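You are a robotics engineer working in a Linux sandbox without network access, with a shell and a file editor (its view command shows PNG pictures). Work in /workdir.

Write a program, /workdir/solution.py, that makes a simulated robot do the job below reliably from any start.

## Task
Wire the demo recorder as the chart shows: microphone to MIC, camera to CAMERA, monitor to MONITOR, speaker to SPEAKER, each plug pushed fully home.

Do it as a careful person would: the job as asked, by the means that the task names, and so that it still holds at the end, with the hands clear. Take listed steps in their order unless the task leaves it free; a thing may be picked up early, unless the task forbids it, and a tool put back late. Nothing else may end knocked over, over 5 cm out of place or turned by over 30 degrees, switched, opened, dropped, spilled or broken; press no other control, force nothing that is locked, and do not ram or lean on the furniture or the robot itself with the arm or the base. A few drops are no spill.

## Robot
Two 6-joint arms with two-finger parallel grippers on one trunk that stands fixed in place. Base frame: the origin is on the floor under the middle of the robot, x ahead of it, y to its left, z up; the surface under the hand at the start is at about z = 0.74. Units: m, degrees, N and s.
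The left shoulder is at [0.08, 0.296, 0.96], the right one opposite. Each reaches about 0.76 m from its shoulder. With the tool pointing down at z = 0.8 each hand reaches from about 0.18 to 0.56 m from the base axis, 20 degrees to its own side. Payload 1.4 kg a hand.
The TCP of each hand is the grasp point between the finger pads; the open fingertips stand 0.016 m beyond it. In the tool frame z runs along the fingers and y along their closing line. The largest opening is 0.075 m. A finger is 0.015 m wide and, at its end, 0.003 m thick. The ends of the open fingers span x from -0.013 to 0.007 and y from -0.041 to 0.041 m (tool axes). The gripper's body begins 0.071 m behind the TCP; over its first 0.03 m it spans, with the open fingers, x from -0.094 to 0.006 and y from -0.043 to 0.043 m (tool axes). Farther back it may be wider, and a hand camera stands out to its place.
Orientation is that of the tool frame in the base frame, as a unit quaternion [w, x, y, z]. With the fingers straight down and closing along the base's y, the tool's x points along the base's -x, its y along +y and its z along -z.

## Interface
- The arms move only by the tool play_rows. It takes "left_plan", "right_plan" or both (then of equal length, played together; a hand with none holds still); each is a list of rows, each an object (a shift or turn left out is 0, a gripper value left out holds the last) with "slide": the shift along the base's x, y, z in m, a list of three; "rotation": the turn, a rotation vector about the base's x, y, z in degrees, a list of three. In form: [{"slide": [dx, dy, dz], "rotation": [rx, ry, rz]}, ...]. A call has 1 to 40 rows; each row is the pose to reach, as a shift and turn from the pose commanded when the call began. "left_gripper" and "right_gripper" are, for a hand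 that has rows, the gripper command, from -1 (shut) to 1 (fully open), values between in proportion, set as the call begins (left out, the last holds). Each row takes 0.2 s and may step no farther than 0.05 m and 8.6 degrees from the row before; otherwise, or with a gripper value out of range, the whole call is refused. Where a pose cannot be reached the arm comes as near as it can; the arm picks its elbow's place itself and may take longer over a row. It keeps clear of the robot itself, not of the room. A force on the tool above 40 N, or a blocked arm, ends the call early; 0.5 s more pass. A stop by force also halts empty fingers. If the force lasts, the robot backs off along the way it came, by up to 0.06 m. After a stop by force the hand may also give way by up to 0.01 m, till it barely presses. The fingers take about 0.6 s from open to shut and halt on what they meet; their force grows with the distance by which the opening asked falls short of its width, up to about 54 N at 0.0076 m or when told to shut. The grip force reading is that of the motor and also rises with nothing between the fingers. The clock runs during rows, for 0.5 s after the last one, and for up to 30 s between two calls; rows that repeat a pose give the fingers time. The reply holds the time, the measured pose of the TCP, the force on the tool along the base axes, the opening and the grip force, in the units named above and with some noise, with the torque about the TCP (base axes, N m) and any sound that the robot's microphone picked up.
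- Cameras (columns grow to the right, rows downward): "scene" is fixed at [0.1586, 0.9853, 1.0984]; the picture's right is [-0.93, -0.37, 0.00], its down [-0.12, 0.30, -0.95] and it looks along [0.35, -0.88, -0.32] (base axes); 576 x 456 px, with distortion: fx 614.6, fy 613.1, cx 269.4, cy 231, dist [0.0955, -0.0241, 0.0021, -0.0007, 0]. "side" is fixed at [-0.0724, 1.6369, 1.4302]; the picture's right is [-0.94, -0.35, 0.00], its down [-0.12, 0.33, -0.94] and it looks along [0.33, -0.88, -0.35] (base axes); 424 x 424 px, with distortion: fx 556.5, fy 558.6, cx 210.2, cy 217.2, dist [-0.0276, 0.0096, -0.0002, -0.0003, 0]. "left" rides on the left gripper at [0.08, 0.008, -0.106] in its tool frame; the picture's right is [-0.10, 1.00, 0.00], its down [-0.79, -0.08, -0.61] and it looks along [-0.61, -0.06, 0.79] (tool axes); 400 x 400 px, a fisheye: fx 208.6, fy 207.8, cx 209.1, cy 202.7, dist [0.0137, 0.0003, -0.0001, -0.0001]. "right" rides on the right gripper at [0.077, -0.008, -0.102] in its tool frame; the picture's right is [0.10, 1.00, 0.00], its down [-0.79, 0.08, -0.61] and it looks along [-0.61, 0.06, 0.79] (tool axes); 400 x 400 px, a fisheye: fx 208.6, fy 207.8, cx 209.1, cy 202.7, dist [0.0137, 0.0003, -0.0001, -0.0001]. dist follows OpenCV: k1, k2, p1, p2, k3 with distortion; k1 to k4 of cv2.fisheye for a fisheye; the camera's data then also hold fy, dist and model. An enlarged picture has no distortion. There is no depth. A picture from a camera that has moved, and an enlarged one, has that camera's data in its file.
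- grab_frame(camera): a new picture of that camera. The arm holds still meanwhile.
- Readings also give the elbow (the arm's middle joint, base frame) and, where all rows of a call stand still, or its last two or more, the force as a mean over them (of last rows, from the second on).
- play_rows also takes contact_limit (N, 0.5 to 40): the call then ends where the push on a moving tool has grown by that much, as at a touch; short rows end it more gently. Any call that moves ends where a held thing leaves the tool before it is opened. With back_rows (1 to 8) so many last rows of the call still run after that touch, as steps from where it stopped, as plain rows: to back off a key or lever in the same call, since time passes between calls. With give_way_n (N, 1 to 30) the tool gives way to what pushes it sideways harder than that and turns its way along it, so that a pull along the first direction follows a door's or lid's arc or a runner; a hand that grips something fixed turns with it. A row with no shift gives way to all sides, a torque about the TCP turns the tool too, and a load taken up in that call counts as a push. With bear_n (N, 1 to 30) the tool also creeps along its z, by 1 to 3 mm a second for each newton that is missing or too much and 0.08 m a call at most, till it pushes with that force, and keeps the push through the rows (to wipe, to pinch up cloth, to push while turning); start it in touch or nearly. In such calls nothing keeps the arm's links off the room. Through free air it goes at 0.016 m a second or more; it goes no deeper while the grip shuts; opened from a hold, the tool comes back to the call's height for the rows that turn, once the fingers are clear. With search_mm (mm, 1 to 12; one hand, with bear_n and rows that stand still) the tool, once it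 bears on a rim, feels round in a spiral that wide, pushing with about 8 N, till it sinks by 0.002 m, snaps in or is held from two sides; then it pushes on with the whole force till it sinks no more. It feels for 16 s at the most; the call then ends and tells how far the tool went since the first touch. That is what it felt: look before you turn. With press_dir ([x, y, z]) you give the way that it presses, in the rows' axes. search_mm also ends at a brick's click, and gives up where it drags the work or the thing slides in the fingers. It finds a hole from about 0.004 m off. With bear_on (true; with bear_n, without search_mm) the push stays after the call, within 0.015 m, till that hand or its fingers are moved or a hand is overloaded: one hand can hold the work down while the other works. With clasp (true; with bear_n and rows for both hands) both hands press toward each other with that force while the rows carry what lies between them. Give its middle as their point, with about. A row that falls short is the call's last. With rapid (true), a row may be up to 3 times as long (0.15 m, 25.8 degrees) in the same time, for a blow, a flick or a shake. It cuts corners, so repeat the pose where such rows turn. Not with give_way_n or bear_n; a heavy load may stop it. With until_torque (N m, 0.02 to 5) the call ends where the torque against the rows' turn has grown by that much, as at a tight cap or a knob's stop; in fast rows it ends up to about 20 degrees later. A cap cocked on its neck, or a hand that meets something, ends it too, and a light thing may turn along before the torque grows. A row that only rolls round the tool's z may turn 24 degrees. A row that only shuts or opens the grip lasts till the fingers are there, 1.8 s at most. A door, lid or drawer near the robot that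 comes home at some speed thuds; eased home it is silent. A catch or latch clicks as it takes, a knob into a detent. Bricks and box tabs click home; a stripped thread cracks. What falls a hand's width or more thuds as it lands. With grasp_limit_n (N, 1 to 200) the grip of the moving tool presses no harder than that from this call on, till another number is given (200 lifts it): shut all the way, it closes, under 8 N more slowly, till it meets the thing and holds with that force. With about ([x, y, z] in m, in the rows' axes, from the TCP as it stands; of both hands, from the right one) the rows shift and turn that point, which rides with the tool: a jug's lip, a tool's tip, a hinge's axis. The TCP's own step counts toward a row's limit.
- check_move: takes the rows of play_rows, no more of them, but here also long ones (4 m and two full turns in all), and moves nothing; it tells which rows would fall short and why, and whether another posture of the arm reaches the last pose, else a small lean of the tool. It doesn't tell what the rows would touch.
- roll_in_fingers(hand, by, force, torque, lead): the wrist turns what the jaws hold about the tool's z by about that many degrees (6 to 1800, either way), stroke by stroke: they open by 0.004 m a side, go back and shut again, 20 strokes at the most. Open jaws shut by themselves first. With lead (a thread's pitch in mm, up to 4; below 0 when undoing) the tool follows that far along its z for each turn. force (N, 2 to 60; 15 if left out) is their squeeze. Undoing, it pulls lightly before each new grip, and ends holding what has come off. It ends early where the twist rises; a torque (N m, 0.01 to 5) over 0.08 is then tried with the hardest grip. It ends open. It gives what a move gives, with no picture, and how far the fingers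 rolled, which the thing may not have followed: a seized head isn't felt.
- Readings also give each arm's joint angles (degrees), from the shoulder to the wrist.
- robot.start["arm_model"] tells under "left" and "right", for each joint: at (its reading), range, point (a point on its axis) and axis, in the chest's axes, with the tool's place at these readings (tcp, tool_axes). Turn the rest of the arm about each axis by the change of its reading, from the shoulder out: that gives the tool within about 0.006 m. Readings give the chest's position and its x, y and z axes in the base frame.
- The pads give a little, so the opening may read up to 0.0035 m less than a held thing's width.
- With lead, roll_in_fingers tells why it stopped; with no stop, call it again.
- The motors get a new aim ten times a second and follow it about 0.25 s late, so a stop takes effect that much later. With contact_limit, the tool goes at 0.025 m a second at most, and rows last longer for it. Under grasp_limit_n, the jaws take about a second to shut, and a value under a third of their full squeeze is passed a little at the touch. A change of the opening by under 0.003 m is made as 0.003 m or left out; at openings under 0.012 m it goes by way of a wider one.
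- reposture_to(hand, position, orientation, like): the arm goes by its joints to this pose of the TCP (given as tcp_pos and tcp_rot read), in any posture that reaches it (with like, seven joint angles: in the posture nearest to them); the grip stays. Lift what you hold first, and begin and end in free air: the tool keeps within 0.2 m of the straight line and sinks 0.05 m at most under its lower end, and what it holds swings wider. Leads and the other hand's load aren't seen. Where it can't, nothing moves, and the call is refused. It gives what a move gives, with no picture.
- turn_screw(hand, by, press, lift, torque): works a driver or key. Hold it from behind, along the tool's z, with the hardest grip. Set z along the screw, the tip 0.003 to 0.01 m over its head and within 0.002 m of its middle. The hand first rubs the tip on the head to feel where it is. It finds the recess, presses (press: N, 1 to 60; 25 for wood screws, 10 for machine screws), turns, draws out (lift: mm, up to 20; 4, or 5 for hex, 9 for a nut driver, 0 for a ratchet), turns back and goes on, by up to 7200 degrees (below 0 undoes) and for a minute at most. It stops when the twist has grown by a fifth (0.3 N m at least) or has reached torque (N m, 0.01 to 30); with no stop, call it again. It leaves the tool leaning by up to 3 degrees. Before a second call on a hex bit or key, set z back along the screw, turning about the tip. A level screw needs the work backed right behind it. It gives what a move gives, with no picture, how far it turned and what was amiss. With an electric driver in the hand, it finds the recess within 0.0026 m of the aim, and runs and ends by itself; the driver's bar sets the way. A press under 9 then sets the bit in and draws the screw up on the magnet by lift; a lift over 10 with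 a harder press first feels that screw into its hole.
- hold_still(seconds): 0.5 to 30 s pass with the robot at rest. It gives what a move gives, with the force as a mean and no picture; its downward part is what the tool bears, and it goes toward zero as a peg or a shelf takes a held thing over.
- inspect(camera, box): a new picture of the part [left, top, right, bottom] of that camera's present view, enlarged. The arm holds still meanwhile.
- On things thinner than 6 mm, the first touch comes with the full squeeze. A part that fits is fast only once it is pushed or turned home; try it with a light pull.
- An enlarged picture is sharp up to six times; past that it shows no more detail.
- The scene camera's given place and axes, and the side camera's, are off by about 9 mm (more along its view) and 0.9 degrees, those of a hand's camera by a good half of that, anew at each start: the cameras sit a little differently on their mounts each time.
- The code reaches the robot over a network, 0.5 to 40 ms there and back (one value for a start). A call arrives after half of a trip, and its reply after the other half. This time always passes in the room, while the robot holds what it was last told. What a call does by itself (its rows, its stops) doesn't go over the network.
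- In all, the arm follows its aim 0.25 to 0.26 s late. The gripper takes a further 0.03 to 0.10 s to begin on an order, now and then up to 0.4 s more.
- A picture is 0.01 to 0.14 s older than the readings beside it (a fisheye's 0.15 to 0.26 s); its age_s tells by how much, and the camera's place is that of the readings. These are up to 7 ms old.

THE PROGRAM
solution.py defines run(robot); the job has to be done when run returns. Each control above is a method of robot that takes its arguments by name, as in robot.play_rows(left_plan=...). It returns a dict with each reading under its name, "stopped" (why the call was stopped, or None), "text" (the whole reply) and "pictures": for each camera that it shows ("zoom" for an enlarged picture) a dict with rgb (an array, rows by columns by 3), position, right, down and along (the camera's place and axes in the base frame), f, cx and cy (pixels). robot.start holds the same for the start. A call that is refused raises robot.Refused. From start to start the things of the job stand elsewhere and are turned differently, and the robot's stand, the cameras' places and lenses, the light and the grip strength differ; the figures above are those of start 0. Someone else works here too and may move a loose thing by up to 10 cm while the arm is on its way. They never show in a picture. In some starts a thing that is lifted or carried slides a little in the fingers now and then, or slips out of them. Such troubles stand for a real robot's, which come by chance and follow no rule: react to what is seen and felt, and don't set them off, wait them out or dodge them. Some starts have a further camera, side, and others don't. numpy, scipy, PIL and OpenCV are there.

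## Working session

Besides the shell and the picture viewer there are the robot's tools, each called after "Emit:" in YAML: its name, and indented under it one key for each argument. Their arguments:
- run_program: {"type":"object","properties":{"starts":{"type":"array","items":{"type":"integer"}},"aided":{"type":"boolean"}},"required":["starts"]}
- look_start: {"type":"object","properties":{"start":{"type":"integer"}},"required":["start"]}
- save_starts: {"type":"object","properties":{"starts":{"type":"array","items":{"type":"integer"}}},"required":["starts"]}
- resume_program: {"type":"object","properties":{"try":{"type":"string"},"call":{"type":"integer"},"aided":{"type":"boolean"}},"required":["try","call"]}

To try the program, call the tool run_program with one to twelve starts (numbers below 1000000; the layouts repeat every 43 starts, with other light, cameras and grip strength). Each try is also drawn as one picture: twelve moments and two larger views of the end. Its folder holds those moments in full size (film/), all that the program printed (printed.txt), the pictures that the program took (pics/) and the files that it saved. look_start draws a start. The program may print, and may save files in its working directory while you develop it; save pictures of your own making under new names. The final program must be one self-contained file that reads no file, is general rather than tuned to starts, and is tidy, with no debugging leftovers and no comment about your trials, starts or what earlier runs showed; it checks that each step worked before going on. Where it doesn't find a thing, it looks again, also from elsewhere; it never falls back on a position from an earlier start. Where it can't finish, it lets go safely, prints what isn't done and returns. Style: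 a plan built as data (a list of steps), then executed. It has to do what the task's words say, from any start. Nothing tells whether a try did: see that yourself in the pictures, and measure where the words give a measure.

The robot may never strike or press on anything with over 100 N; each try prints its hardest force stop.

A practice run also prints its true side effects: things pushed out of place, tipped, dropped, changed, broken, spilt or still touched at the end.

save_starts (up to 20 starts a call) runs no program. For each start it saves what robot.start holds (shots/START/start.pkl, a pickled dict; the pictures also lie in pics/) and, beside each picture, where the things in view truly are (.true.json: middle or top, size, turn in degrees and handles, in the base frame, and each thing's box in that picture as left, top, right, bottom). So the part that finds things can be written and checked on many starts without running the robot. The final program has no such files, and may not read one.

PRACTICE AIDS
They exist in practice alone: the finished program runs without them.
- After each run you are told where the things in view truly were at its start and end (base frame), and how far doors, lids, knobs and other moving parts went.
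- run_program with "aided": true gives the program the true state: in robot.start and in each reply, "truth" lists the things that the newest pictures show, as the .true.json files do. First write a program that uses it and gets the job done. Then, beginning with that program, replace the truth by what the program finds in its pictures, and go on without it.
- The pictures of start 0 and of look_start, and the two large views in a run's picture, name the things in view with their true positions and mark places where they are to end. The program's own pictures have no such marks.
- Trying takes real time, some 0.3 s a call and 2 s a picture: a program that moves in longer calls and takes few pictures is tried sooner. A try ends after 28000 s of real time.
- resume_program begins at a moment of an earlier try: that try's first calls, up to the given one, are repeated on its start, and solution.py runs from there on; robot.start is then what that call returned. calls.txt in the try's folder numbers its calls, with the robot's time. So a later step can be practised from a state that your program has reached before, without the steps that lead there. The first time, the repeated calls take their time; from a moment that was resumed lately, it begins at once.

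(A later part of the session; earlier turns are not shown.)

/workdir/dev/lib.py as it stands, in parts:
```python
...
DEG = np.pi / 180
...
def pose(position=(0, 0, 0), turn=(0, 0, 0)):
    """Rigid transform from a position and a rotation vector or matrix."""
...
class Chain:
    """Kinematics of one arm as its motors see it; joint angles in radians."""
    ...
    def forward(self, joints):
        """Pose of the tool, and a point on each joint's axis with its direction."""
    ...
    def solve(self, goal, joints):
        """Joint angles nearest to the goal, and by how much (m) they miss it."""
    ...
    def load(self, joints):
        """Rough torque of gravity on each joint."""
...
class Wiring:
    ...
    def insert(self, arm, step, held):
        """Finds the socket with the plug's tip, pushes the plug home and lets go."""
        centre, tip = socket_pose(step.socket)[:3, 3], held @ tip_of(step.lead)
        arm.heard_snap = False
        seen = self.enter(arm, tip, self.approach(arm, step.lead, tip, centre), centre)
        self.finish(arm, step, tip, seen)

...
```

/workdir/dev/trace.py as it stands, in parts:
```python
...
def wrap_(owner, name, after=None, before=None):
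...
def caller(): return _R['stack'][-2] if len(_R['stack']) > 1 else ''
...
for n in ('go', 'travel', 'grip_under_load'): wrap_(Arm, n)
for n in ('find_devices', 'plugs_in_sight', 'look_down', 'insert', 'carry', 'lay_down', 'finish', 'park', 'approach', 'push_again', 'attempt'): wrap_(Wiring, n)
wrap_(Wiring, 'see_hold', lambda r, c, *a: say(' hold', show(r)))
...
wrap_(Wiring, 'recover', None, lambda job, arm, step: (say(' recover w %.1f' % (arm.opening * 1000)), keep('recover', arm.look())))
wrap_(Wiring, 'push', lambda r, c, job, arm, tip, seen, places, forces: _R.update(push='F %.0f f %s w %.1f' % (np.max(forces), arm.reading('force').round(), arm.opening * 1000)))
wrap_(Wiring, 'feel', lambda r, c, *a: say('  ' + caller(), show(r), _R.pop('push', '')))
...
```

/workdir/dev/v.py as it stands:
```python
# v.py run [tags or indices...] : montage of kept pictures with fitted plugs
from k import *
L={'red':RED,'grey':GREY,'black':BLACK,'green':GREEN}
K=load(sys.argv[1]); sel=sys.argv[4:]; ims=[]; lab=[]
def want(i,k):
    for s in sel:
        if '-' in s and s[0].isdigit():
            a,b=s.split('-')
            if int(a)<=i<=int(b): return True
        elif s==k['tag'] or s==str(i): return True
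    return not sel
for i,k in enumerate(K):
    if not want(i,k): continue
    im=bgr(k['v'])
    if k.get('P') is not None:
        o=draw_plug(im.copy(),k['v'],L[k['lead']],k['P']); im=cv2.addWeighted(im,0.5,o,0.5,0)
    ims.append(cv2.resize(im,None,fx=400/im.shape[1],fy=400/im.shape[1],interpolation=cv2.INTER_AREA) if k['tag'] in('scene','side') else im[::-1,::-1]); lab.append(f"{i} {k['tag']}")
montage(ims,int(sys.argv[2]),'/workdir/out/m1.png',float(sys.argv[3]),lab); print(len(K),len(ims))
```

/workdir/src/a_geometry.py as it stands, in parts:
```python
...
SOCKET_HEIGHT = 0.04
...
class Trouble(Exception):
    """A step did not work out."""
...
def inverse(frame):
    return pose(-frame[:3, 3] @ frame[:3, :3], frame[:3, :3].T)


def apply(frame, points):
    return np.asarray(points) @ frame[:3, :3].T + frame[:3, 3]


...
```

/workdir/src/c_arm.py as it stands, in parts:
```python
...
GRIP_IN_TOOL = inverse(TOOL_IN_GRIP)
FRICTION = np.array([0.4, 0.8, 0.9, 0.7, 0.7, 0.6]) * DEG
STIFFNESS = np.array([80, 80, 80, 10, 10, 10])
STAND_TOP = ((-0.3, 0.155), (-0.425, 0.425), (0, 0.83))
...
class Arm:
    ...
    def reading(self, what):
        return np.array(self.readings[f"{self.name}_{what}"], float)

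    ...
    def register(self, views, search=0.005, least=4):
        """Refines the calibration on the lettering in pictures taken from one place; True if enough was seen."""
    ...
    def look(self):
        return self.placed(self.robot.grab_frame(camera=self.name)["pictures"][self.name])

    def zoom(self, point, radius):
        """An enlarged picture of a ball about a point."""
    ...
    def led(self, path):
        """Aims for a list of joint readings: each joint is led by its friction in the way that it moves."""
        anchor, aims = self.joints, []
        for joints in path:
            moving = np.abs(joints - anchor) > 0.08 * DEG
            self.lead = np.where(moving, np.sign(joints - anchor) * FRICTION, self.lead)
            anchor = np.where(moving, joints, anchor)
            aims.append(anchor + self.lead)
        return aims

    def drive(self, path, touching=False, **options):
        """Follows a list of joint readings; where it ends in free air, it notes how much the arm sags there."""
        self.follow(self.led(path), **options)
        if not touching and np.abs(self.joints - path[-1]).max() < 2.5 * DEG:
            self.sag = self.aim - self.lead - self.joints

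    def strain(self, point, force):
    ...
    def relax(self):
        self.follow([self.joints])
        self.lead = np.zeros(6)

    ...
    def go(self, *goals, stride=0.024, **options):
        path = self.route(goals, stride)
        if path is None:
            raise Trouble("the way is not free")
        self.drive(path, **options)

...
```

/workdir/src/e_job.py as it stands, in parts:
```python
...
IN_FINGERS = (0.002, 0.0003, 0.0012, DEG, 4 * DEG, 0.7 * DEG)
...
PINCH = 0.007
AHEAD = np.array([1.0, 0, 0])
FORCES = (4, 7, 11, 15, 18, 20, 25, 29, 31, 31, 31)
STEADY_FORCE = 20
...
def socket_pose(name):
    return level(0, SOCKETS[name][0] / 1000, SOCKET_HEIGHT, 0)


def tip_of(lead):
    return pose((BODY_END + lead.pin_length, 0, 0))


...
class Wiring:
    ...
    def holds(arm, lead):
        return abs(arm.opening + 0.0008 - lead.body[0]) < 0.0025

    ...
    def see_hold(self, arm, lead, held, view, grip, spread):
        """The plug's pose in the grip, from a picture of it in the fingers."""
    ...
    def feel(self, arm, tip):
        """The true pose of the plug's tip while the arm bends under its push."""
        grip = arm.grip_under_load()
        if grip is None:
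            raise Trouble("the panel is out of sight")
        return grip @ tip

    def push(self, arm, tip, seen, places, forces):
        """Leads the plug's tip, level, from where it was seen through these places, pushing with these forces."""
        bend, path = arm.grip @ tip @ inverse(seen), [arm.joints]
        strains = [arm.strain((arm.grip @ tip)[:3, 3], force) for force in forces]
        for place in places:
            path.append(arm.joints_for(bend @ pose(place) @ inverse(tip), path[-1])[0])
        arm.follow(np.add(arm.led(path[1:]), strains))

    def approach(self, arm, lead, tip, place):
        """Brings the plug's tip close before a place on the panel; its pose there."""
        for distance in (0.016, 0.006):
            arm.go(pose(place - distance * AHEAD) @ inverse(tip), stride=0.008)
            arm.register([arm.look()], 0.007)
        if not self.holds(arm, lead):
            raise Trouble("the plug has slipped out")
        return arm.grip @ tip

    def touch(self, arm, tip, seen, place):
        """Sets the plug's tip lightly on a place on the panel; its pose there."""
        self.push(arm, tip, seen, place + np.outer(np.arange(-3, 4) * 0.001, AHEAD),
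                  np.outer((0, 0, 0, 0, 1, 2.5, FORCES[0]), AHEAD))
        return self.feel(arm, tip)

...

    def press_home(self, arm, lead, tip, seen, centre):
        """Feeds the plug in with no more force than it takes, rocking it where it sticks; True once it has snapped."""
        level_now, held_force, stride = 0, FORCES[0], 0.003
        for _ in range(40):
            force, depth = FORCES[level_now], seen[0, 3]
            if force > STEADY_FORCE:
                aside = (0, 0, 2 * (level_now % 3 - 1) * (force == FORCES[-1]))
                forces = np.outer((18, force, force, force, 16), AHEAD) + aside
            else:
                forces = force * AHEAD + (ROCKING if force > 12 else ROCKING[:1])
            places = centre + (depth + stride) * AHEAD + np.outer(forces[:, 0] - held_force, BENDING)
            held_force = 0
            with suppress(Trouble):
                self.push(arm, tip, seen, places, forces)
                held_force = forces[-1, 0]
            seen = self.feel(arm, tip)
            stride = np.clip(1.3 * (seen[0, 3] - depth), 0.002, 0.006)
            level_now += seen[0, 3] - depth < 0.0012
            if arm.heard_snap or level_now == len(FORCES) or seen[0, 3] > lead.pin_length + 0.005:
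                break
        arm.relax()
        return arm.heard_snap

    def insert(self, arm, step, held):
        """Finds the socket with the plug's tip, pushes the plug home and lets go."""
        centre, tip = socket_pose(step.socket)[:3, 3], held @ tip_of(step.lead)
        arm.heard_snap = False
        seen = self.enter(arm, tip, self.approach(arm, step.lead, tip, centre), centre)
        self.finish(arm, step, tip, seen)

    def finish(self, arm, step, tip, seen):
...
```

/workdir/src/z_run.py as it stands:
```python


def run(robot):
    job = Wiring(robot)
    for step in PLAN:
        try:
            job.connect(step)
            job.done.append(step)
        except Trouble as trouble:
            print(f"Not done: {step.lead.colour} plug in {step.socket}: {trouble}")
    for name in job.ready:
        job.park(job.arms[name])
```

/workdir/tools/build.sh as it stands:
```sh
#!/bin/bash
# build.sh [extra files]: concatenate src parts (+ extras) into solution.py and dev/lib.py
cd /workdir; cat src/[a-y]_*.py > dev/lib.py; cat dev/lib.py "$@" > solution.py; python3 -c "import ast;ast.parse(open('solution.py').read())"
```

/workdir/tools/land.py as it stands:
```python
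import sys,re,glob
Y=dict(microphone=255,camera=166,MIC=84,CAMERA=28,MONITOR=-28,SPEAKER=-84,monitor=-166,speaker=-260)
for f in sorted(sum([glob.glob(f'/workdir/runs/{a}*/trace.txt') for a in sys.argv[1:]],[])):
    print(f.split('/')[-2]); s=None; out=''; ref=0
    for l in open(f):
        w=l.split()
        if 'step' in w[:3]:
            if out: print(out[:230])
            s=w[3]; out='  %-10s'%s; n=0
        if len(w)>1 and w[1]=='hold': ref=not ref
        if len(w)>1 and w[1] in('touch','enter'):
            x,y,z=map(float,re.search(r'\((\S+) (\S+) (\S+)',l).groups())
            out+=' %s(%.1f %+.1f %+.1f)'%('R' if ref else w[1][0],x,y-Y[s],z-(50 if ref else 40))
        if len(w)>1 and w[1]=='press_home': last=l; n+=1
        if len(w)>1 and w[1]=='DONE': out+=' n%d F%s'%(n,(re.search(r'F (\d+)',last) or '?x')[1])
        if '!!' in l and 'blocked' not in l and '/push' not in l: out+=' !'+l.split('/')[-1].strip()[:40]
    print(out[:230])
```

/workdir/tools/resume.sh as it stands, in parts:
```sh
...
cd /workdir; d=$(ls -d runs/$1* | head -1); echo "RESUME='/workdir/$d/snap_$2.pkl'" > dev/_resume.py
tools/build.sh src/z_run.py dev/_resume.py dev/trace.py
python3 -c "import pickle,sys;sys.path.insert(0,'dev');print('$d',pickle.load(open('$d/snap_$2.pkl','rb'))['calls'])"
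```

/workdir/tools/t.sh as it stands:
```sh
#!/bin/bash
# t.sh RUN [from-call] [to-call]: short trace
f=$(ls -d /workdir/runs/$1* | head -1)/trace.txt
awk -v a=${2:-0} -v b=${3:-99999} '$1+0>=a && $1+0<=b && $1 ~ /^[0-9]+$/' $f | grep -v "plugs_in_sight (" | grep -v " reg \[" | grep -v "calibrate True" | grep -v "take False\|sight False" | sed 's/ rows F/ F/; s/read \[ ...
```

```bash
cd /workdir && cat > dev/fric.py <<'EOF'
import sys,pickle,glob; sys.path.insert(0,'/workdir/dev')
from lib import *
np.set_printoptions(suppress=True,linewidth=200,precision=2)
def data(d,h):
    S=pickle.load(open(d+'/snap_MIC.pkl','rb')); L=pickle.load(open(d+'/log.pkl','rb'))
    A=S['arms'][h]; c=Chain.__new__(Chain); c.__dict__.update(A['chain']); aim=A['aim']; T=c.forward(aim)[0]; q0=aim; out=[]
    for i,(n,k,r) in enumerate(L):
        if n!='play_rows' or h+'_plan' not in k: continue
        aims=[aim]
        for row in k[h+'_plan']:
            T1=pose(T[:3,3]+row['slide'],pose(turn=np.array(row['rotation'])*DEG)[:3,:3]@T[:3,:3]); aims.append(c.solve(T1,aims[-1])[0])
        T=T1; aim=aims[-1]
        q=np.array(r[h+'_joint angles'])[c.used]*DEG
        q=c.solve(pose(r[h+'_tcp_pos'],Rotation.from_quat(np.roll(r[h+'_tcp_rot'],-1)).as_matrix()),q)[0]
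        if r['stopped'] or 'out of reach' in r['text']: T=c.forward(q)[0]; aim=q; q0=q; continue
        aims=np.array(aims); leg=np.zeros(6)
        for j in range(6):
            a=aims[:,j]; k_=len(a)-1
            while k_>0 and abs(a[k_-1]-a[-1])<0.1*DEG: k_-=1
            if k_==0: continue
            s=np.sign(a[-1]-a[k_-1])
            while k_>0 and s*(a[k_]-a[k_-1])>-0.05*DEG: k_-=1
            leg[j]=a[-1]-a[k_]
        free=r[h+'_tcp_pos'][2]>0.775 and np.abs(aim-q).max()<2.6*DEG and abs(r[h+'_force'][0])<7.5 and len(k[h+'_plan'])>4
        if free: out.append((i,q/DEG,(aim-q)/DEG,leg/DEG,c.load(q),(q-q0)/DEG))
        q0=q
    return [np.array(x) for x in zip(*out)]
if __name__=='__main__':
    D={}
    for d in sorted(glob.glob('/workdir/runs/024*')):
        for h in('left','right'):
            D[d,h]=i,q,e,leg,load,dq=data(d,h); print(d[-6:],h,len(i))
            for j in range(6):
                m=abs(leg[:,j])>3.2; s=np.sign(leg[m,j]); l=load[m,j]
                X=np.c_[s*0+1,s]; b=np.linalg.lstsq(X,e[m,j],rcond=None)[0]; r1=np.std(e[m,j]-X@b)
                X=np.c_[s*0+1,l,s,s*abs(l)]; b2=np.linalg.solve(X.T@X+1e-2*np.eye(4),X.T@e[m,j]); r2=np.std(e[m,j]-X@b2)
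                print('  j%d n%d'%(j+1,m.sum()),b,'%.2f'%r1,b2,'%.2f'%r2,'load %.1f..%.1f'%(l.min(),l.max()))
    pickle.dump(D,open('/workdir/out/fric.pkl','wb'))
EOF
python3 dev/fric.py
```

```text
start0 left 63
  j1 n23 [0.06 0.46] 0.09 [0.06 0.   0.46 0.  ] 0.09 load 0.0..0.0
  j2 n47 [-0.09  1.03] 0.21 [-0.14 -0.    0.35  0.11] 0.16 load 3.1..10.1
  j3 n57 [-0.21  0.74] 0.31 [-0.17 -0.01  0.44  0.07] 0.31 load 3.1..5.5
  j4 n53 [-0.14  0.6 ] 0.46 [ 0.07 -0.41  0.46  0.2 ] 0.43 load -0.2..1.0
  j5 n29 [0.09 0.47] 0.38 [-0.04 -3.6   0.46 -2.43] 0.27 load -0.3..0.2
  j6 n26 [-0.04  0.51] 0.18 [-0.04  0.01  0.51 -0.04] 0.18 load -0.0..0.0
start0 right 68
  j1 n28 [-0.09  0.37] 0.21 [-0.09  0.    0.37  0.  ] 0.21 load 0.0..0.0
  j2 n50 [-0.12  1.17] 0.22 [-0.11 -0.    0.37  0.1 ] 0.17 load 4.7..11.3
  j3 n59 [-0.33  0.79] 0.29 [ 0.22 -0.13  0.8  -0.  ] 0.28 load 3.4..5.4
  j4 n56 [-0.04  0.68] 0.42 [ 0.14 -0.54  0.73 -0.24] 0.38 load -0.2..0.9
  j5 n34 [0.14 0.6 ] 0.44 [-0.   -2.91  0.65 -2.35] 0.32 load -0.2..0.2
  j6 n28 [-0.07  0.71] 0.17 [-0.07  0.04  0.71 -0.06] 0.17 load -0.0..0.0
start1 left 63
  j1 n24 [0.1  0.28] 0.19 [0.1  0.   0.28 0.  ] 0.19 load 0.0..0.0
  j2 n47 [-0.25  1.19] 0.31 [-0.71  0.06  0.69  0.07] 0.28 load 4.1..10.0
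  j3 n55 [-0.01  0.74] 0.54 [ 2.09 -0.51  1.12 -0.11] 0.48 load 3.0..5.3
  j4 n54 [-0.03  0.73] 0.67 [-0.01  0.01  0.65  0.19] 0.67 load -0.3..1.0
  j5 n30 [0.1  0.64] 0.43 [ 0.05 -1.8   0.72 -2.01] 0.40 load -0.3..0.2
  j6 n26 [0.2  0.49] 0.25 [ 0.2  -0.24  0.49 -0.15] 0.25 load -0.0..0.0
start1 right 70
  j1 n33 [-0.04  0.31] 0.34 [-0.04  0.    0.31  0.  ] 0.34 load 0.0..0.0
  j2 n54 [-0.01  1.26] 0.48 [-0.59  0.08  0.5   0.1 ] 0.43 load 3.8..10.2
  j3 n62 [-0.14  0.79] 0.60 [ 2.2  -0.55  0.61  0.03] 0.52 load 3.2..5.3
  j4 n58 [-0.1   0.71] 0.61 [-0.29  0.51  0.7   0.14] 0.58 load -0.2..0.9
  j5 n33 [-0.11  0.68] 0.46 [-0.1  -2.51  0.92 -4.65] 0.38 load -0.2..0.3
  j6 n31 [-0.23  0.61] 0.22 [-0.23  0.15  0.61  0.1 ] 0.22 load -0.0..0.0
start2 left 129
  j1 n63 [0.02 0.39] 0.26 [0.02 0.   0.39 0.  ] 0.26 load 0.0..0.0
  j2 n97 [-0.18  1.18] 0.30 [-0.46  0.03  0.42  0.1 ] 0.24 load 3.4..11.0
  j3 n101 [0.  0.8] 0.33 [ 0.62 -0.14  0.34  0.1 ] 0.32 load 3.0..5.6
  j4 n101 [0.41 0.76] 0.53 [0.19 0.54 0.53 0.56] 0.43 load -0.3..1.1
  j5 n61 [0.01 0.78] 0.34 [ 0.   -3.26  0.83 -3.88] 0.31 load -0.2..0.3
  j6 n61 [-0.18  0.7 ] 0.32 [-0.18 -0.8   0.69  0.31] 0.32 load -0.0..0.0
start2 right 62
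  j1 n29 [-0.48  0.37] 0.31 [-0.48  0.    0.37  0.  ] 0.31 load 0.0..0.0
  j2 n48 [0.27 1.08] 0.45 [ 1.34 -0.15  0.22  0.12] 0.39 load 4.1..10.6
  j3 n52 [-0.28  0.74] 0.59 [-2.75  0.58  0.1   0.16] 0.50 load 3.2..5.5
  j4 n53 [-0.79  0.73] 0.96 [-0.2  -1.58  0.3   0.71] 0.79 load -0.3..0.9
  j5 n31 [-0.22  0.68] 0.50 [-0.43 -4.94  0.6  -2.65] 0.32 load -0.2..0.2
  j6 n28 [-0.59  0.52] 0.29 [-0.59  0.04  0.52  0.08] 0.29 load -0.0..0.0
start3 left 63
  j1 n24 [0.03 0.29] 0.14 [0.03 0.   0.29 0.  ] 0.14 load 0.0..0.0
  j2 n46 [-0.17  1.17] 0.33 [-0.33  0.02  0.27  0.14] 0.28 load 3.8..9.8
  j3 n55 [0.02 0.7 ] 0.52 [ 1.92 -0.45  0.19  0.12] 0.45 load 3.1..5.5
  j4 n54 [-0.12  0.68] 0.59 [-0.34  0.4   0.88 -0.31] 0.57 load -0.2..0.9
  j5 n28 [-0.    0.46] 0.44 [-0.05 -2.32  0.59 -2.88] 0.38 load -0.3..0.2
  j6 n26 [0.14 0.57] 0.21 [ 0.14 -0.12  0.57 -0.06] 0.21 load -0.0..0.0
start3 right 67
  j1 n27 [-0.03  0.38] 0.19 [-0.03  0.    0.38  0.  ] 0.19 load 0.0..0.0
  j2 n50 [-0.16  1.13] 0.21 [-0.   -0.02  0.39  0.1 ] 0.14 load 4.0..10.7
  j3 n59 [-0.24  0.8 ] 0.31 [ 0.36 -0.14  0.63  0.04] 0.30 load 3.2..5.4
  j4 n57 [-0.11  0.62] 0.45 [ 0.11 -0.7   0.66 -0.28] 0.36 load -0.2..0.9
  j5 n35 [0.21 0.73] 0.38 [ 0.1  -2.88  0.72 -1.92] 0.29 load -0.2..0.2
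  j6 n28 [0.09 0.6 ] 0.14 [ 0.09  0.06  0.6  -0.01] 0.14 load -0.0..0.0
```

```bash
cd /workdir && W=150 tools/t.sh 024_start2 378 533 | grep -v " touch\| enter (\|see_hold"
```

```text
 378 == step camera
 380 spot#78 [('0.92', '-86 45 0'), ('0.45', '-108 45 180')]
 381 plug (-87.4 44.7 5.4 | 2.4 1.3 0.1)
 384 fit#81 take (-86.9 45.1 5.5 | 2.0 0.7 -0.0) q 0.96 rel (0.6 0.4 0.0 | -0.4 -0.7 -0.1)
 387 took at (-93.4 44.5 6.4 | 2.4 0.0 0.0) w 19.9
 389 hold (6.8 -0.2 -2.0 | 0.1 -0.6 -0.1)
 396 hold (4.0 -0.2 -0.7 | 0.0 -0.3 -0.1)
 414 !! connect/attempt/insert/enter the plug did not find the socket
 414 recover w 19.9
 424 spot#85 [('0.69', '-99 179 0'), ('0.46', '-121 181 170')]
 425 plug (-101.3 178.4 3.7 | -2.4 0.6 0.3)
 428 fit#88 take (-102.6 177.6 3.2 | -5.9 0.3 0.2) q 0.33 rel (-1.3 -0.8 -0.5 | -3.4 -0.2 -0.1)
 428 !! connect/attempt/take the plug is no longer there
 428 recover w 37.0
 434 spot#90 [('0.69', '-99 179 0'), ('0.47', '-121 181 170')]
 435 plug (-100.3 177.9 3.9 | -2.7 0.9 1.0)
 438 fit#93 take (-103.2 177.3 3.4 | -5.0 0.7 1.0) q 0.37 rel (-2.8 -0.8 -0.5 | -2.3 -0.2 0.1)
 441 !! connect/attempt/take the fingers did not get the plug
 441 recover w 11.5
 445 [play_rows] heard: thud, thud
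 450 spot#95 []
 452 spot#96 [('0.52', '-212 144 -90'), ('0.40', '-211 166 90')]
 456 spot#101 []
 458 spot#102 []
 460 spot#103 [('0.60', '-211 33 -100'), ('0.43', '-206 55 70'), ('0.41', '-205 77 90')]
 465 spot#111 []
 467 spot#112 [('0.65', '-209 -87 -100'), ('0.50', '-206 -65 80'), ('0.42', '-20 -264 100')]
 472 spot#119 []
 472 !! connect/attempt/find_plug no loose grey plug was found
 472 recover w 74.5
 478 spot#121 []
 480 spot#122 [('0.49', '-214 139 40'), ('0.42', '-211 161 90')]
 484 spot#127 []
 486 spot#128 [('0.43', '-18 254 110')]
 489 spot#131 [('0.60', '-211 32 -100'), ('0.44', '-206 54 70'), ('0.42', '-205 76 90')]
 494 spot#139 []
 496 spot#140 [('0.66', '-209 -83 -100'), ('0.50', '-205 -61 70'), ('0.45', '-20 -263 100'), ('0.40', '-204 -39 80')]
 502 spot#149 []
 502 !! connect/attempt/find_plug no loose grey plug was found
 502 recover w 74.5
 508 spot#151 []
 510 spot#152 [('0.51', '-212 142 -90')]
 513 spot#155 []
 515 spot#157 []
 517 spot#158 [('0.55', '-211 32 -100'), ('0.43', '-206 54 70'), ('0.42', '-207 76 90')]
 522 spot#166 []
 524 spot#167 [('0.66', '-209 -86 -100'), ('0.50', '-205 -64 70'), ('0.43', '-19 -264 100')]
 529 spot#174 []
 529 !! connect/attempt/find_plug no loose grey plug was found
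 529 recover w 74.5
 533 == step MONITOR
```

```bash
cd /workdir && python3 dev/v.py 024_start2 4 0.8 84-95
```

```text
247 12
```

View /workdir/out/m1.png

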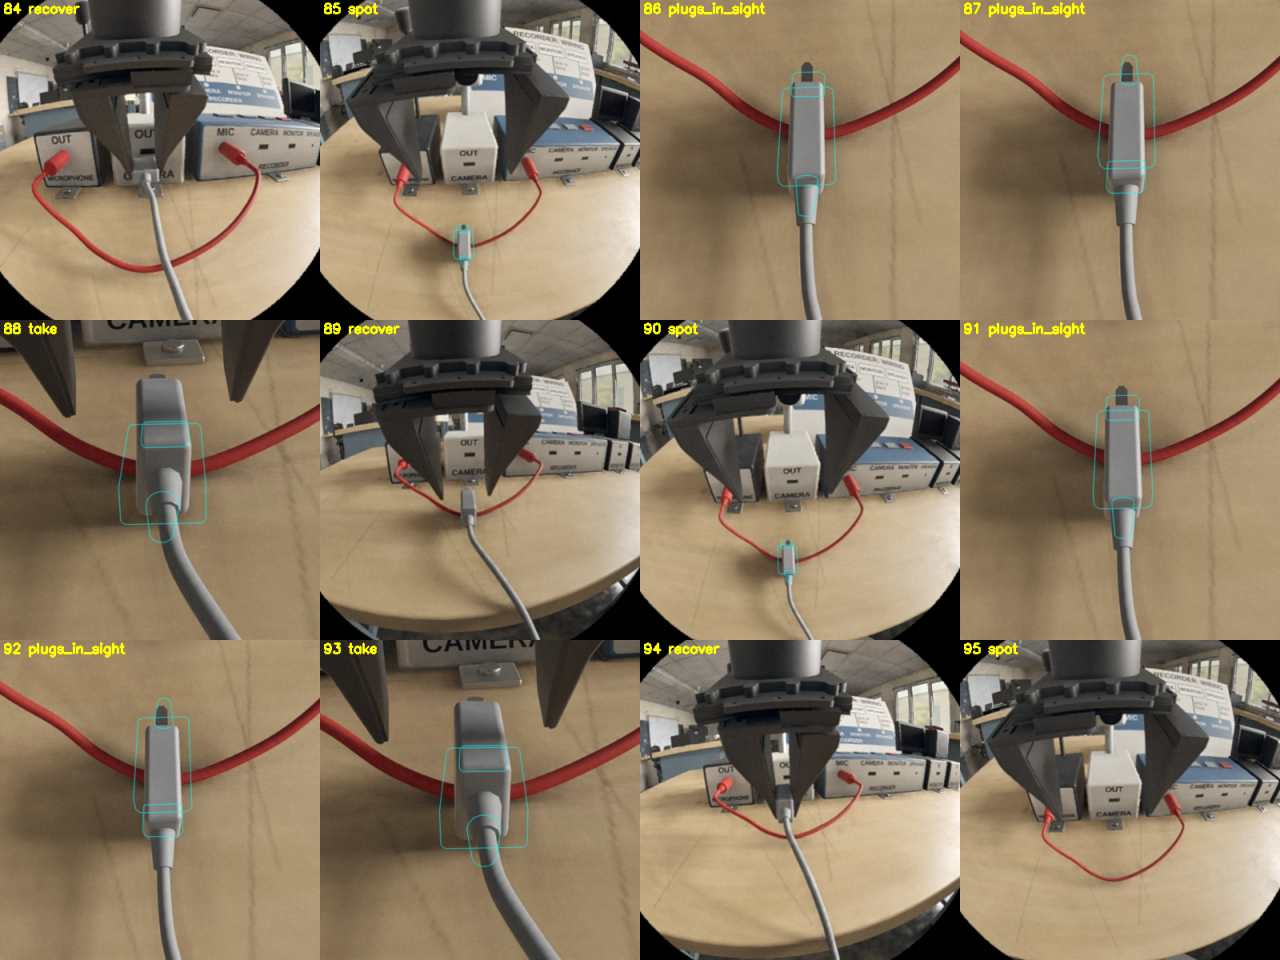

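```bash
cd /workdir && python3 - <<'EOF'
import re
p='src/c_arm.py'; s=open(p).read()
s=s.replace("FRICTION = np.array([0.4, 0.8, 0.9, 0.7, 0.7, 0.6]) * DEG\n",
"FRICTION = np.array([0.37, 0.38, 0.36, 0.63, 0.63, 0.6]) * DEG\nFRICTION_PER_LOAD = 0.1 * DEG\n")
s=s.replace("""        anchor, aims = self.joints, []
        for joints in path:
            moving = np.abs(joints - anchor) > 0.08 * DEG
            self.lead = np.where(moving, np.sign(joints - anchor) * FRICTION, self.lead)
""","""        anchor, aims = self.joints, []
        friction = FRICTION + FRICTION_PER_LOAD * np.abs(self.chain.load(path[-1]))
        for joints in path:
            moving = np.abs(joints - anchor) > 0.08 * DEG
            self.lead = np.where(moving, np.sign(joints - anchor) * friction, self.lead)
""")
s=s.replace("""        if not touching and np.abs(self.joints - path[-1]).max() < 2.5 * DEG:
            self.sag = self.aim - self.lead - self.joints
""","""        if not touching and np.abs(self.joints - path[-1]).max() < 3 * DEG:
            self.sag = self.sag + 0.85 * (path[-1] - self.joints)
""")
open(p,'w').write(s)

p='src/e_job.py'; s=open(p).read()
a=s.index("    def approach(self"); b=s.index("    def press_home(self")
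s=s[:a]+'''    def touch(self, arm, lead, tip, place):
        """Brings the plug's tip straight up to a place on the panel and sets it on lightly; its pose there."""
        for distance in (0.026, 0.016, 0.006):
            arm.go(pose(place - distance * AHEAD) @ inverse(tip), stride=0.008)
            if distance < 0.02:
                arm.register([arm.look()], 0.007)
        if not self.holds(arm, lead):
            raise Trouble("the plug has slipped out")
        self.push(arm, tip, arm.grip @ tip, place + np.outer(np.arange(-3, 4) * 0.001, AHEAD),
                  np.outer((0, 0, 0, 0, 1, 2.5, FORCES[0]), AHEAD))
        return self.feel(arm, tip)

    def measure_hold(self, arm, step, held):
        """Where the plug truly sits in the grip: seen against the bench, and its tip touched on the panel."""
        lead, above = step.lead, socket_pose(step.socket)[:3, 3] + (0, 0, 0.01)
        if not self.holds(arm, lead):
            raise Trouble("the plug has slipped out")
        view, grip = arm.zoom(apply(arm.grip @ held, (0.004, 0, 0)), 0.032), arm.grip
        held = self.see_hold(arm, lead, held, view, grip, IN_FINGERS)
        for _ in range(3):
            seen = self.touch(arm, lead, held @ tip_of(lead), above)[:3, 3]
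            arm.relax()
            clear = 0.005 < seen[2] - SOCKET_HEIGHT < 0.02
            if clear:
                held = self.see_hold(arm, lead, held @ pose(-seen[0] * AHEAD), view, grip, (0.0003, *IN_FINGERS[1:]))
            if clear and seen[0] < 0.0045:
                return held
            above = above + (0, 0, 0.8 * (SOCKET_HEIGHT + 0.01 - seen[2]))
        raise Trouble("the plug's tip did not meet the panel")

    def enter(self, arm, lead, tip, centre):
        """Feels for the socket with the plug's tip until that sinks in; its pose then."""
        share, aim = np.linspace(0, 1, 36), centre
        spiral = np.sin(np.pi * share)[:, None] * np.c_[0 * share, np.cos(24 * share), np.sin(24 * share)]
        for radius in (0.0025, 0.003, 0.004, 0.004, 0.006, 0.009):
            seen = self.touch(arm, lead, tip, aim)
            miss = (seen[:3, 3] - centre) * ACROSS
            if seen[0, 3] < ENTERED and np.linalg.norm(miss) < radius:
                self.push(arm, tip, seen, centre + radius * spiral, np.outer([2.5] * 35 + [FORCES[0]], AHEAD))
                seen = self.feel(arm, tip)
            if seen[0, 3] > ENTERED and np.linalg.norm((seen[:3, 3] - centre) * ACROSS) < 0.006:
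                return seen
            aim = aim - 0.7 * miss
            arm.relax()
        raise Trouble("the plug did not find the socket")

'''+s[b:]
s=s.replace("AHEAD = np.array([1.0, 0, 0])\n","AHEAD, ACROSS = np.array([1.0, 0, 0]), np.array([0, 1.0, 1])\nENTERED = 0.0011\n")
s=s.replace("""        seen = self.enter(arm, tip, self.approach(arm, step.lead, tip, centre), centre)
        self.finish(arm, step, tip, seen)
""","""        self.finish(arm, step, tip, self.enter(arm, step.lead, tip, centre))
""")
open(p,'w').write(s)

p='dev/trace.py'; s=open(p).read()
s=s.replace("'park', 'approach', ","'park', ")
s=s.replace("wrap_(Wiring, 'push', lambda r, c, job, arm, tip, seen, places, forces: _R.update(push='F %.0f f %s w %.1f' % (np.max(forces), arm.reading('force').round(), arm.opening * 1000)))",
"wrap_(Wiring, 'push', lambda r, c, job, arm, tip, seen, places, forces: _R.update(push='F %.0f f %s w %.1f' % (np.max(forces), arm.reading('force').round(), arm.opening * 1000) + (' from %s' % ((seen[:3, 3] - places[0]) * 1000) if caller() == 'touch' else '')))")
open(p,'w').write(s)
EOF
python3 - <<'EOF'
p='/workdir/tools/land.py'; s=open(p).read()
s=s.replace("        if len(w)>1 and w[1]=='hold': ref=not ref\n","        if len(w)>1 and w[1]=='hold': ref=prev!='touch'\n        if len(w)>1 and w[1] in('touch','took','DONE'): prev=w[1]\n").replace("ref=0\n","ref=0; prev=''\n")
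open(p,'w').write(s)
EOF
tools/build.sh src/z_run.py dev/trace.py; nproc; free -g | head -2
```

```text
2
               total        used        free      shared  buff/cache   available
Mem:               3           0           3           0           0           3
```

Emit:
run_program:
  starts: [2,4,5,6,7,8,9,11,12,13]

```text
start 2: the program ran to its end; ended at 748 s after 502 calls; force stops 0; side effects: none; picture: runs/025_start2/film.png
truly, at the start (base frame, m): red microphone lead middle [0.525, 0.353, 0.744]; red microphone plug middle [0.38, 0.37, 0.747], turned 73.0 degrees; red microphone plug middle [0.655, 0.286, 0.747], turned -107.0 degrees; grey video lead middle [0.501, 0.519, 0.743]; grey video plug middle [0.366, 0.501, 0.746], turned 87.0 degrees; grey video plug middle [0.633, 0.487, 0.746], turned -93.0 degrees; black video lead middle [0.447, -0.442, 0.743]; black video plug middle [0.317, -0.403, 0.746], turned 84.0 degrees; black video plug middle [0.583, -0.431, 0.746], turned -96.0 degrees; green speaker lead middle [0.483, -0.351, 0.743]; green speaker plug middle [0.348, -0.322, 0.746], turned 89.0 degrees; green speaker plug middle [0.62, -0.329, 0.746], turned -91.0 degrees
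truly, at the end (base frame, m): red microphone lead middle [0.369, 0.204, 0.765]; red microphone plug middle [0.444, 0.119, 0.78], turned -90.0 degrees; red microphone plug middle [0.444, 0.29, 0.78], turned -90.0 degrees; grey video lead middle [0.361, 0.131, 0.765]; grey video plug middle [0.433, 0.064, 0.78], turned -92.0 degrees; grey video plug middle [0.433, 0.201, 0.78], turned -90.0 degrees; black video lead middle [0.362, -0.06, 0.763]; black video plug middle [0.433, 0.006, 0.78], turned -89.0 degrees; black video plug middle [0.433, -0.131, 0.78], turned -90.0 degrees; green speaker lead middle [0.37, -0.137, 0.767]; green speaker plug middle [0.436, -0.049, 0.78], turned -89.0 degrees; green speaker plug middle [0.436, -0.225, 0.78], turned -89.0 degrees

start 4: the program ran to its end; ended at 657 s after 475 calls; force stops 0; side effects: none; picture: runs/025_start4/film.png
truly, at the start (base frame, m): red microphone lead middle [0.468, 0.511, 0.744]; red microphone plug middle [0.326, 0.475, 0.747], turned 94.0 degrees; red microphone plug middle [0.614, 0.497, 0.747], turned -86.0 degrees; grey video lead middle [0.442, 0.565, 0.743]; grey video plug middle [0.308, 0.542, 0.746], turned 89.0 degrees; grey video plug middle [0.575, 0.536, 0.746], turned -91.0 degrees; black video lead middle [0.547, -0.259, 0.743]; black video plug middle [0.433, -0.186, 0.746], turned 68.0 degrees; black video plug middle [0.681, -0.284, 0.746], turned -112.0 degrees; green speaker lead middle [0.481, -0.151, 0.744]; green speaker plug middle [0.362, -0.082, 0.746], turned 72.0 degrees; green speaker plug middle [0.62, -0.168, 0.746], turned -108.0 degrees
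truly, at the end (base frame, m): red microphone lead middle [0.369, 0.303, 0.765]; red microphone plug middle [0.444, 0.219, 0.78], turned -90.0 degrees; red microphone plug middle [0.444, 0.39, 0.78], turned -90.0 degrees; grey video lead middle [0.361, 0.231, 0.766]; grey video plug middle [0.433, 0.163, 0.78], turned -91.0 degrees; grey video plug middle [0.433, 0.301, 0.781], turned -90.0 degrees; black video lead middle [0.361, 0.04, 0.767]; black video plug middle [0.433, 0.107, 0.78], turned -89.0 degrees; black video plug middle [0.433, -0.031, 0.78], turned -90.0 degrees; green speaker lead middle [0.49, -0.173, 0.745]; green speaker plug middle [0.419, -0.074, 0.747], turned 33.0 degrees; green speaker plug middle [0.616, -0.172, 0.746], turned -91.0 degrees
Not done: green plug in SPEAKER: the green plug is out of reach
Not done: green plug in speaker: the green plug is out of reach

start 5: the program ran to its end; ended at 708 s after 479 calls; force stops 0; side effects: none; picture: runs/025_start5/film.png
truly, at the start (base frame, m): red microphone lead middle [0.549, 0.308, 0.744]; red microphone plug middle [0.406, 0.286, 0.747], turned 89.0 degrees; red microphone plug middle [0.694, 0.281, 0.747], turned -91.0 degrees; grey video lead middle [0.454, 0.362, 0.743]; grey video plug middle [0.321, 0.337, 0.746], turned 90.0 degrees; grey video plug middle [0.587, 0.336, 0.746], turned -90.0 degrees; black video lead middle [0.594, -0.448, 0.744]; black video plug middle [0.46, -0.426, 0.746], turned 90.0 degrees; black video plug middle [0.726, -0.416, 0.746], turned -88.0 degrees; green speaker lead middle [0.472, -0.444, 0.743]; green speaker plug middle [0.336, -0.419, 0.746], turned 90.0 degrees; green speaker plug middle [0.608, -0.419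, 0.746], turned -90.0 degrees
truly, at the end (base frame, m): red microphone lead middle [0.37, 0.101, 0.765]; red microphone plug middle [0.444, 0.019, 0.78], turned -90.0 degrees; red microphone plug middle [0.444, 0.19, 0.78], turned -90.0 degrees; grey video lead middle [0.36, 0.03, 0.767]; grey video plug middle [0.433, -0.037, 0.78], turned -91.0 degrees; grey video plug middle [0.433, 0.101, 0.78], turned -89.0 degrees; black video lead middle [0.362, -0.16, 0.764]; black video plug middle [0.433, -0.093, 0.78], turned -89.0 degrees; black video plug middle [0.433, -0.231, 0.781], turned -91.0 degrees; green speaker lead middle [0.37, -0.237, 0.769]; green speaker plug middle [0.436, -0.149, 0.78], turned -89.0 degrees; green speaker plug middle [0.436, -0.325, 0.78], turned -90.0 degrees

start 6: the program ran to its end; ended at 946 s after 596 calls; force stops 0; side effects: none; picture: runs/025_start6/film.png
truly, at the start (base frame, m): red microphone lead middle [0.498, 0.334, 0.744]; red microphone plug middle [0.352, 0.326, 0.747], turned 83.0 degrees; red microphone plug middle [0.638, 0.291, 0.747], turned -97.0 degrees; grey video lead middle [0.548, 0.418, 0.743]; grey video plug middle [0.413, 0.402, 0.746], turned 86.0 degrees; grey video plug middle [0.68, 0.382, 0.746], turned -94.0 degrees; black video lead middle [0.587, -0.439, 0.743]; black video plug middle [0.469, -0.371, 0.746], turned 71.0 degrees; black video plug middle [0.722, -0.458, 0.746], turned -109.0 degrees; green speaker lead middle [0.499, -0.368, 0.743]; green speaker plug middle [0.364, -0.344, 0.746], turned 91.0 degrees; green speaker plug middle [0.636, -0.339, 0.746], turned -89.0 degrees
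truly, at the end (base frame, m): red microphone lead middle [0.37, 0.153, 0.764]; red microphone plug middle [0.444, 0.069, 0.78], turned -90.0 degrees; red microphone plug middle [0.444, 0.24, 0.78], turned -90.0 degrees; grey video lead middle [0.36, 0.08, 0.767]; grey video plug middle [0.433, 0.013, 0.78], turned -90.0 degrees; grey video plug middle [0.433, 0.151, 0.78], turned -90.0 degrees; black video lead middle [0.364, -0.114, 0.761]; black video plug middle [0.433, -0.043, 0.78], turned -89.0 degrees; black video plug middle [0.433, -0.181, 0.781], turned -90.0 degrees; green speaker lead middle [0.301, -0.089, 0.745]; green speaker plug middle [0.243, -0.074, 0.643], turned 176.0 degrees; green speaker plug middle [0.436, -0.099, 0.78], turned 91.0 degrees
Not done: green plug in speaker: no loose green plug was found

start 7: the program ran to its end; ended at 703 s after 469 calls; force stops 0; side effects: none; picture: runs/025_start7/film.png
truly, at the start (base frame, m): red microphone lead middle [0.544, 0.462, 0.744]; red microphone plug middle [0.412, 0.4, 0.747], turned 105.0 degrees; red microphone plug middle [0.69, 0.474, 0.747], turned -75.0 degrees; grey video lead middle [0.56, 0.407, 0.743]; grey video plug middle [0.436, 0.351, 0.746], turned 103.0 degrees; grey video plug middle [0.696, 0.412, 0.746], turned -77.0 degrees; black video lead middle [0.6, -0.42, 0.743]; black video plug middle [0.465, -0.409, 0.746], turned 96.0 degrees; black video plug middle [0.73, -0.381, 0.746], turned -84.0 degrees; green speaker lead middle [0.534, -0.302, 0.743]; green speaker plug middle [0.403, -0.259, 0.746], turned 82.0 degrees; green speaker plug middle [0.673, -0.295, 0.746], turned -98.0 degrees
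truly, at the end (base frame, m): red microphone lead middle [0.37, 0.203, 0.763]; red microphone plug middle [0.444, 0.119, 0.78], turned -90.0 degrees; red microphone plug middle [0.444, 0.29, 0.78], turned -90.0 degrees; grey video lead middle [0.361, 0.13, 0.766]; grey video plug middle [0.433, 0.063, 0.78], turned -91.0 degrees; grey video plug middle [0.433, 0.201, 0.78], turned -90.0 degrees; black video lead middle [0.362, -0.06, 0.764]; black video plug middle [0.433, 0.007, 0.78], turned -89.0 degrees; black video plug middle [0.433, -0.131, 0.78], turned -91.0 degrees; green speaker lead middle [0.37, -0.137, 0.768]; green speaker plug middle [0.436, -0.049, 0.78], turned -89.0 degrees; green speaker plug middle [0.436, -0.225, 0.78], turned -90.0 degrees

start 8: the program ran to its end; ended at 818 s after 572 calls; force stops 0; side effects: none; picture: runs/025_start8/film.png
truly, at the start (base frame, m): red microphone lead middle [0.519, 0.41, 0.744]; red microphone plug middle [0.376, 0.382, 0.747], turned 91.0 degrees; red microphone plug middle [0.664, 0.388, 0.747], turned -89.0 degrees; grey video lead middle [0.515, 0.499, 0.743]; grey video plug middle [0.385, 0.459, 0.746], turned 96.0 degrees; grey video plug middle [0.651, 0.489, 0.746], turned -84.0 degrees; black video lead middle [0.605, -0.367, 0.743]; black video plug middle [0.489, -0.298, 0.746], turned 70.0 degrees; black video plug middle [0.739, -0.389, 0.746], turned -110.0 degrees; green speaker lead middle [0.515, -0.379, 0.743]; green speaker plug middle [0.399, -0.301, 0.746], turned 67.0 degrees; green speaker plug middle [0.649, -0.416, 0.746], turned -116.0 degrees
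truly, at the end (base frame, m): red microphone lead middle [0.419, 0.202, 0.765]; red microphone plug middle [0.493, 0.119, 0.78], turned -90.0 degrees; red microphone plug middle [0.494, 0.29, 0.78], turned -90.0 degrees; grey video lead middle [0.41, 0.13, 0.765]; grey video plug middle [0.483, 0.063, 0.78], turned -91.0 degrees; grey video plug middle [0.483, 0.201, 0.78], turned -89.0 degrees; black video lead middle [0.413, -0.06, 0.763]; black video plug middle [0.483, 0.007, 0.78], turned -90.0 degrees; black video plug middle [0.483, -0.131, 0.78], turned -90.0 degrees; green speaker lead middle [0.42, -0.137, 0.767]; green speaker plug middle [0.486, -0.049, 0.78], turned -89.0 degrees; green speaker plug middle [0.486, -0.225, 0.78], turned -89.0 degrees

start 9: the program ran to its end; ended at 1067 s after 653 calls; force stops 0; side effects: dr green lead a on the floor; dr green lead b on the floor; picture: runs/025_start9/film.png
truly, at the start (base frame, m): red microphone lead middle [0.589, 0.347, 0.744]; red microphone plug middle [0.449, 0.305, 0.747], turned 97.0 degrees; red microphone plug middle [0.734, 0.339, 0.747], turned -83.0 degrees; grey video lead middle [0.502, 0.409, 0.743]; grey video plug middle [0.373, 0.368, 0.746], turned 97.0 degrees; grey video plug middle [0.638, 0.399, 0.746], turned -83.0 degrees; black video lead middle [0.554, -0.441, 0.743]; black video plug middle [0.421, -0.413, 0.746], turned 89.0 degrees; black video plug middle [0.688, -0.419, 0.746], turned -91.0 degrees; green speaker lead middle [0.423, -0.403, 0.745]; green speaker plug middle [0.297, -0.349, 0.746], turned 77.0 degrees; green speaker plug middle [0.562, -0.407, 0.746], turned -103.0 degrees; wiring chart middle [0.724, 0.01, 0.873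], turned -90.0 degrees
truly, at the end (base frame, m): red microphone lead middle [0.369, 0.104, 0.765]; red microphone plug middle [0.443, 0.019, 0.78], turned -90.0 degrees; red microphone plug middle [0.444, 0.19, 0.78], turned -90.0 degrees; grey video lead middle [0.36, 0.03, 0.767]; grey video plug middle [0.433, -0.037, 0.78], turned -92.0 degrees; grey video plug middle [0.433, 0.101, 0.78], turned -90.0 degrees; black video lead middle [0.361, -0.16, 0.765]; black video plug middle [0.433, -0.093, 0.78], turned -90.0 degrees; black video plug middle [0.433, -0.231, 0.78], turned -90.0 degrees; green speaker lead middle [0.263, -0.438, 0.006]; green speaker plug middle [0.308, -0.567, 0.008], turned -8.0 degrees
Not done: green plug in SPEAKER: no loose green plug was found
Not done: green plug in speaker: no loose green plug was found

start 11: the program ran to its end; ended at 727 s after 489 calls; force stops 0; side effects: none; picture: runs/025_start11/film.png
truly, at the start (base frame, m): red microphone lead middle [0.523, 0.408, 0.744]; red microphone plug middle [0.377, 0.413, 0.747], turned 78.0 degrees; red microphone plug middle [0.658, 0.352, 0.747], turned -102.0 degrees; grey video lead middle [0.494, 0.518, 0.743]; grey video plug middle [0.359, 0.498, 0.746], turned 87.0 degrees; grey video plug middle [0.626, 0.486, 0.746], turned -93.0 degrees; black video lead middle [0.568, -0.453, 0.743]; black video plug middle [0.432, -0.443, 0.746], turned 97.0 degrees; black video plug middle [0.698, -0.412, 0.746], turned -83.0 degrees; green speaker lead middle [0.606, -0.34, 0.743]; green speaker plug middle [0.47, -0.315, 0.746], turned 90.0 degrees; green speaker plug middle [0.741, -0.314, 0.746], turned -90.0 degrees
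truly, at the end (base frame, m): red microphone lead middle [0.419, 0.203, 0.764]; red microphone plug middle [0.494, 0.119, 0.78], turned -90.0 degrees; red microphone plug middle [0.493, 0.29, 0.78], turned -90.0 degrees; grey video lead middle [0.411, 0.13, 0.765]; grey video plug middle [0.483, 0.063, 0.78], turned -91.0 degrees; grey video plug middle [0.483, 0.201, 0.78], turned -90.0 degrees; black video lead middle [0.412, -0.061, 0.763]; black video plug middle [0.483, 0.007, 0.78], turned -89.0 degrees; black video plug middle [0.483, -0.131, 0.78], turned -90.0 degrees; green speaker lead middle [0.42, -0.136, 0.768]; green speaker plug middle [0.486, -0.049, 0.78], turned -90.0 degrees; green speaker plug middle [0.486, -0.225, 0.78], turned -90.0 degrees

start 12: the program ran to its end; ended at 705 s after 465 calls; force stops 0; side effects: none; picture: runs/025_start12/film.png
truly, at the start (base frame, m): red microphone lead middle [0.509, 0.465, 0.744]; red microphone plug middle [0.37, 0.421, 0.747], turned 98.0 degrees; red microphone plug middle [0.655, 0.46, 0.747], turned -82.0 degrees; grey video lead middle [0.56, 0.379, 0.743]; grey video plug middle [0.425, 0.365, 0.746], turned 85.0 degrees; grey video plug middle [0.691, 0.342, 0.746], turned -95.0 degrees; black video lead middle [0.558, -0.408, 0.743]; black video plug middle [0.422, -0.419, 0.746], turned 106.0 degrees; black video plug middle [0.679, -0.348, 0.746], turned -74.0 degrees; green speaker lead middle [0.484, -0.298, 0.743]; green speaker plug middle [0.351, -0.259, 0.746], turned 84.0 degrees; green speaker plug middle [0.622, -0.286, 0.746], turned -96.0 degrees
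truly, at the end (base frame, m): red microphone lead middle [0.369, 0.203, 0.765]; red microphone plug middle [0.444, 0.119, 0.78], turned -90.0 degrees; red microphone plug middle [0.444, 0.29, 0.78], turned -90.0 degrees; grey video lead middle [0.361, 0.131, 0.766]; grey video plug middle [0.433, 0.063, 0.78], turned -91.0 degrees; grey video plug middle [0.433, 0.201, 0.781], turned -90.0 degrees; black video lead middle [0.362, -0.06, 0.763]; black video plug middle [0.433, 0.006, 0.78], turned -88.0 degrees; black video plug middle [0.433, -0.131, 0.78], turned -90.0 degrees; green speaker lead middle [0.37, -0.136, 0.767]; green speaker plug middle [0.436, -0.049, 0.78], turned -89.0 degrees; green speaker plug middle [0.436, -0.225, 0.78], turned -90.0 degrees

start 13: the program ran to its end; ended at 791 s after 529 calls; force stops 0; side effects: none; picture: runs/025_start13/film.png
truly, at the start (base frame, m): red microphone lead middle [0.472, 0.414, 0.744]; red microphone plug middle [0.328, 0.389, 0.747], turned 90.0 degrees; red microphone plug middle [0.616, 0.389, 0.747], turned -90.0 degrees; grey video lead middle [0.498, 0.51, 0.743]; grey video plug middle [0.379, 0.446, 0.746], turned 107.0 degrees; grey video plug middle [0.633, 0.526, 0.746], turned -73.0 degrees; black video lead middle [0.56, -0.333, 0.745]; black video plug middle [0.43, -0.294, 0.746], turned 86.0 degrees; black video plug middle [0.695, -0.323, 0.746], turned -96.0 degrees; green speaker lead middle [0.455, -0.32, 0.743]; green speaker plug middle [0.326, -0.272, 0.746], turned 80.0 degrees; green speaker plug middle [0.593, -0.318, 0.746], turned -101.0 degrees
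truly, at the end (base frame, m): red microphone lead middle [0.369, 0.202, 0.765]; red microphone plug middle [0.444, 0.119, 0.78], turned -90.0 degrees; red microphone plug middle [0.444, 0.29, 0.78], turned -90.0 degrees; grey video lead middle [0.361, 0.131, 0.766]; grey video plug middle [0.433, 0.063, 0.78], turned -91.0 degrees; grey video plug middle [0.434, 0.201, 0.78], turned -90.0 degrees; black video lead middle [0.362, -0.06, 0.764]; black video plug middle [0.433, 0.007, 0.78], turned -89.0 degrees; black video plug middle [0.433, -0.131, 0.78], turned -90.0 degrees; green speaker lead middle [0.369, -0.137, 0.769]; green speaker plug middle [0.436, -0.049, 0.78], turned -89.0 degrees; green speaker plug middle [0.436, -0.225, 0.78], turned -90.0 degrees
```

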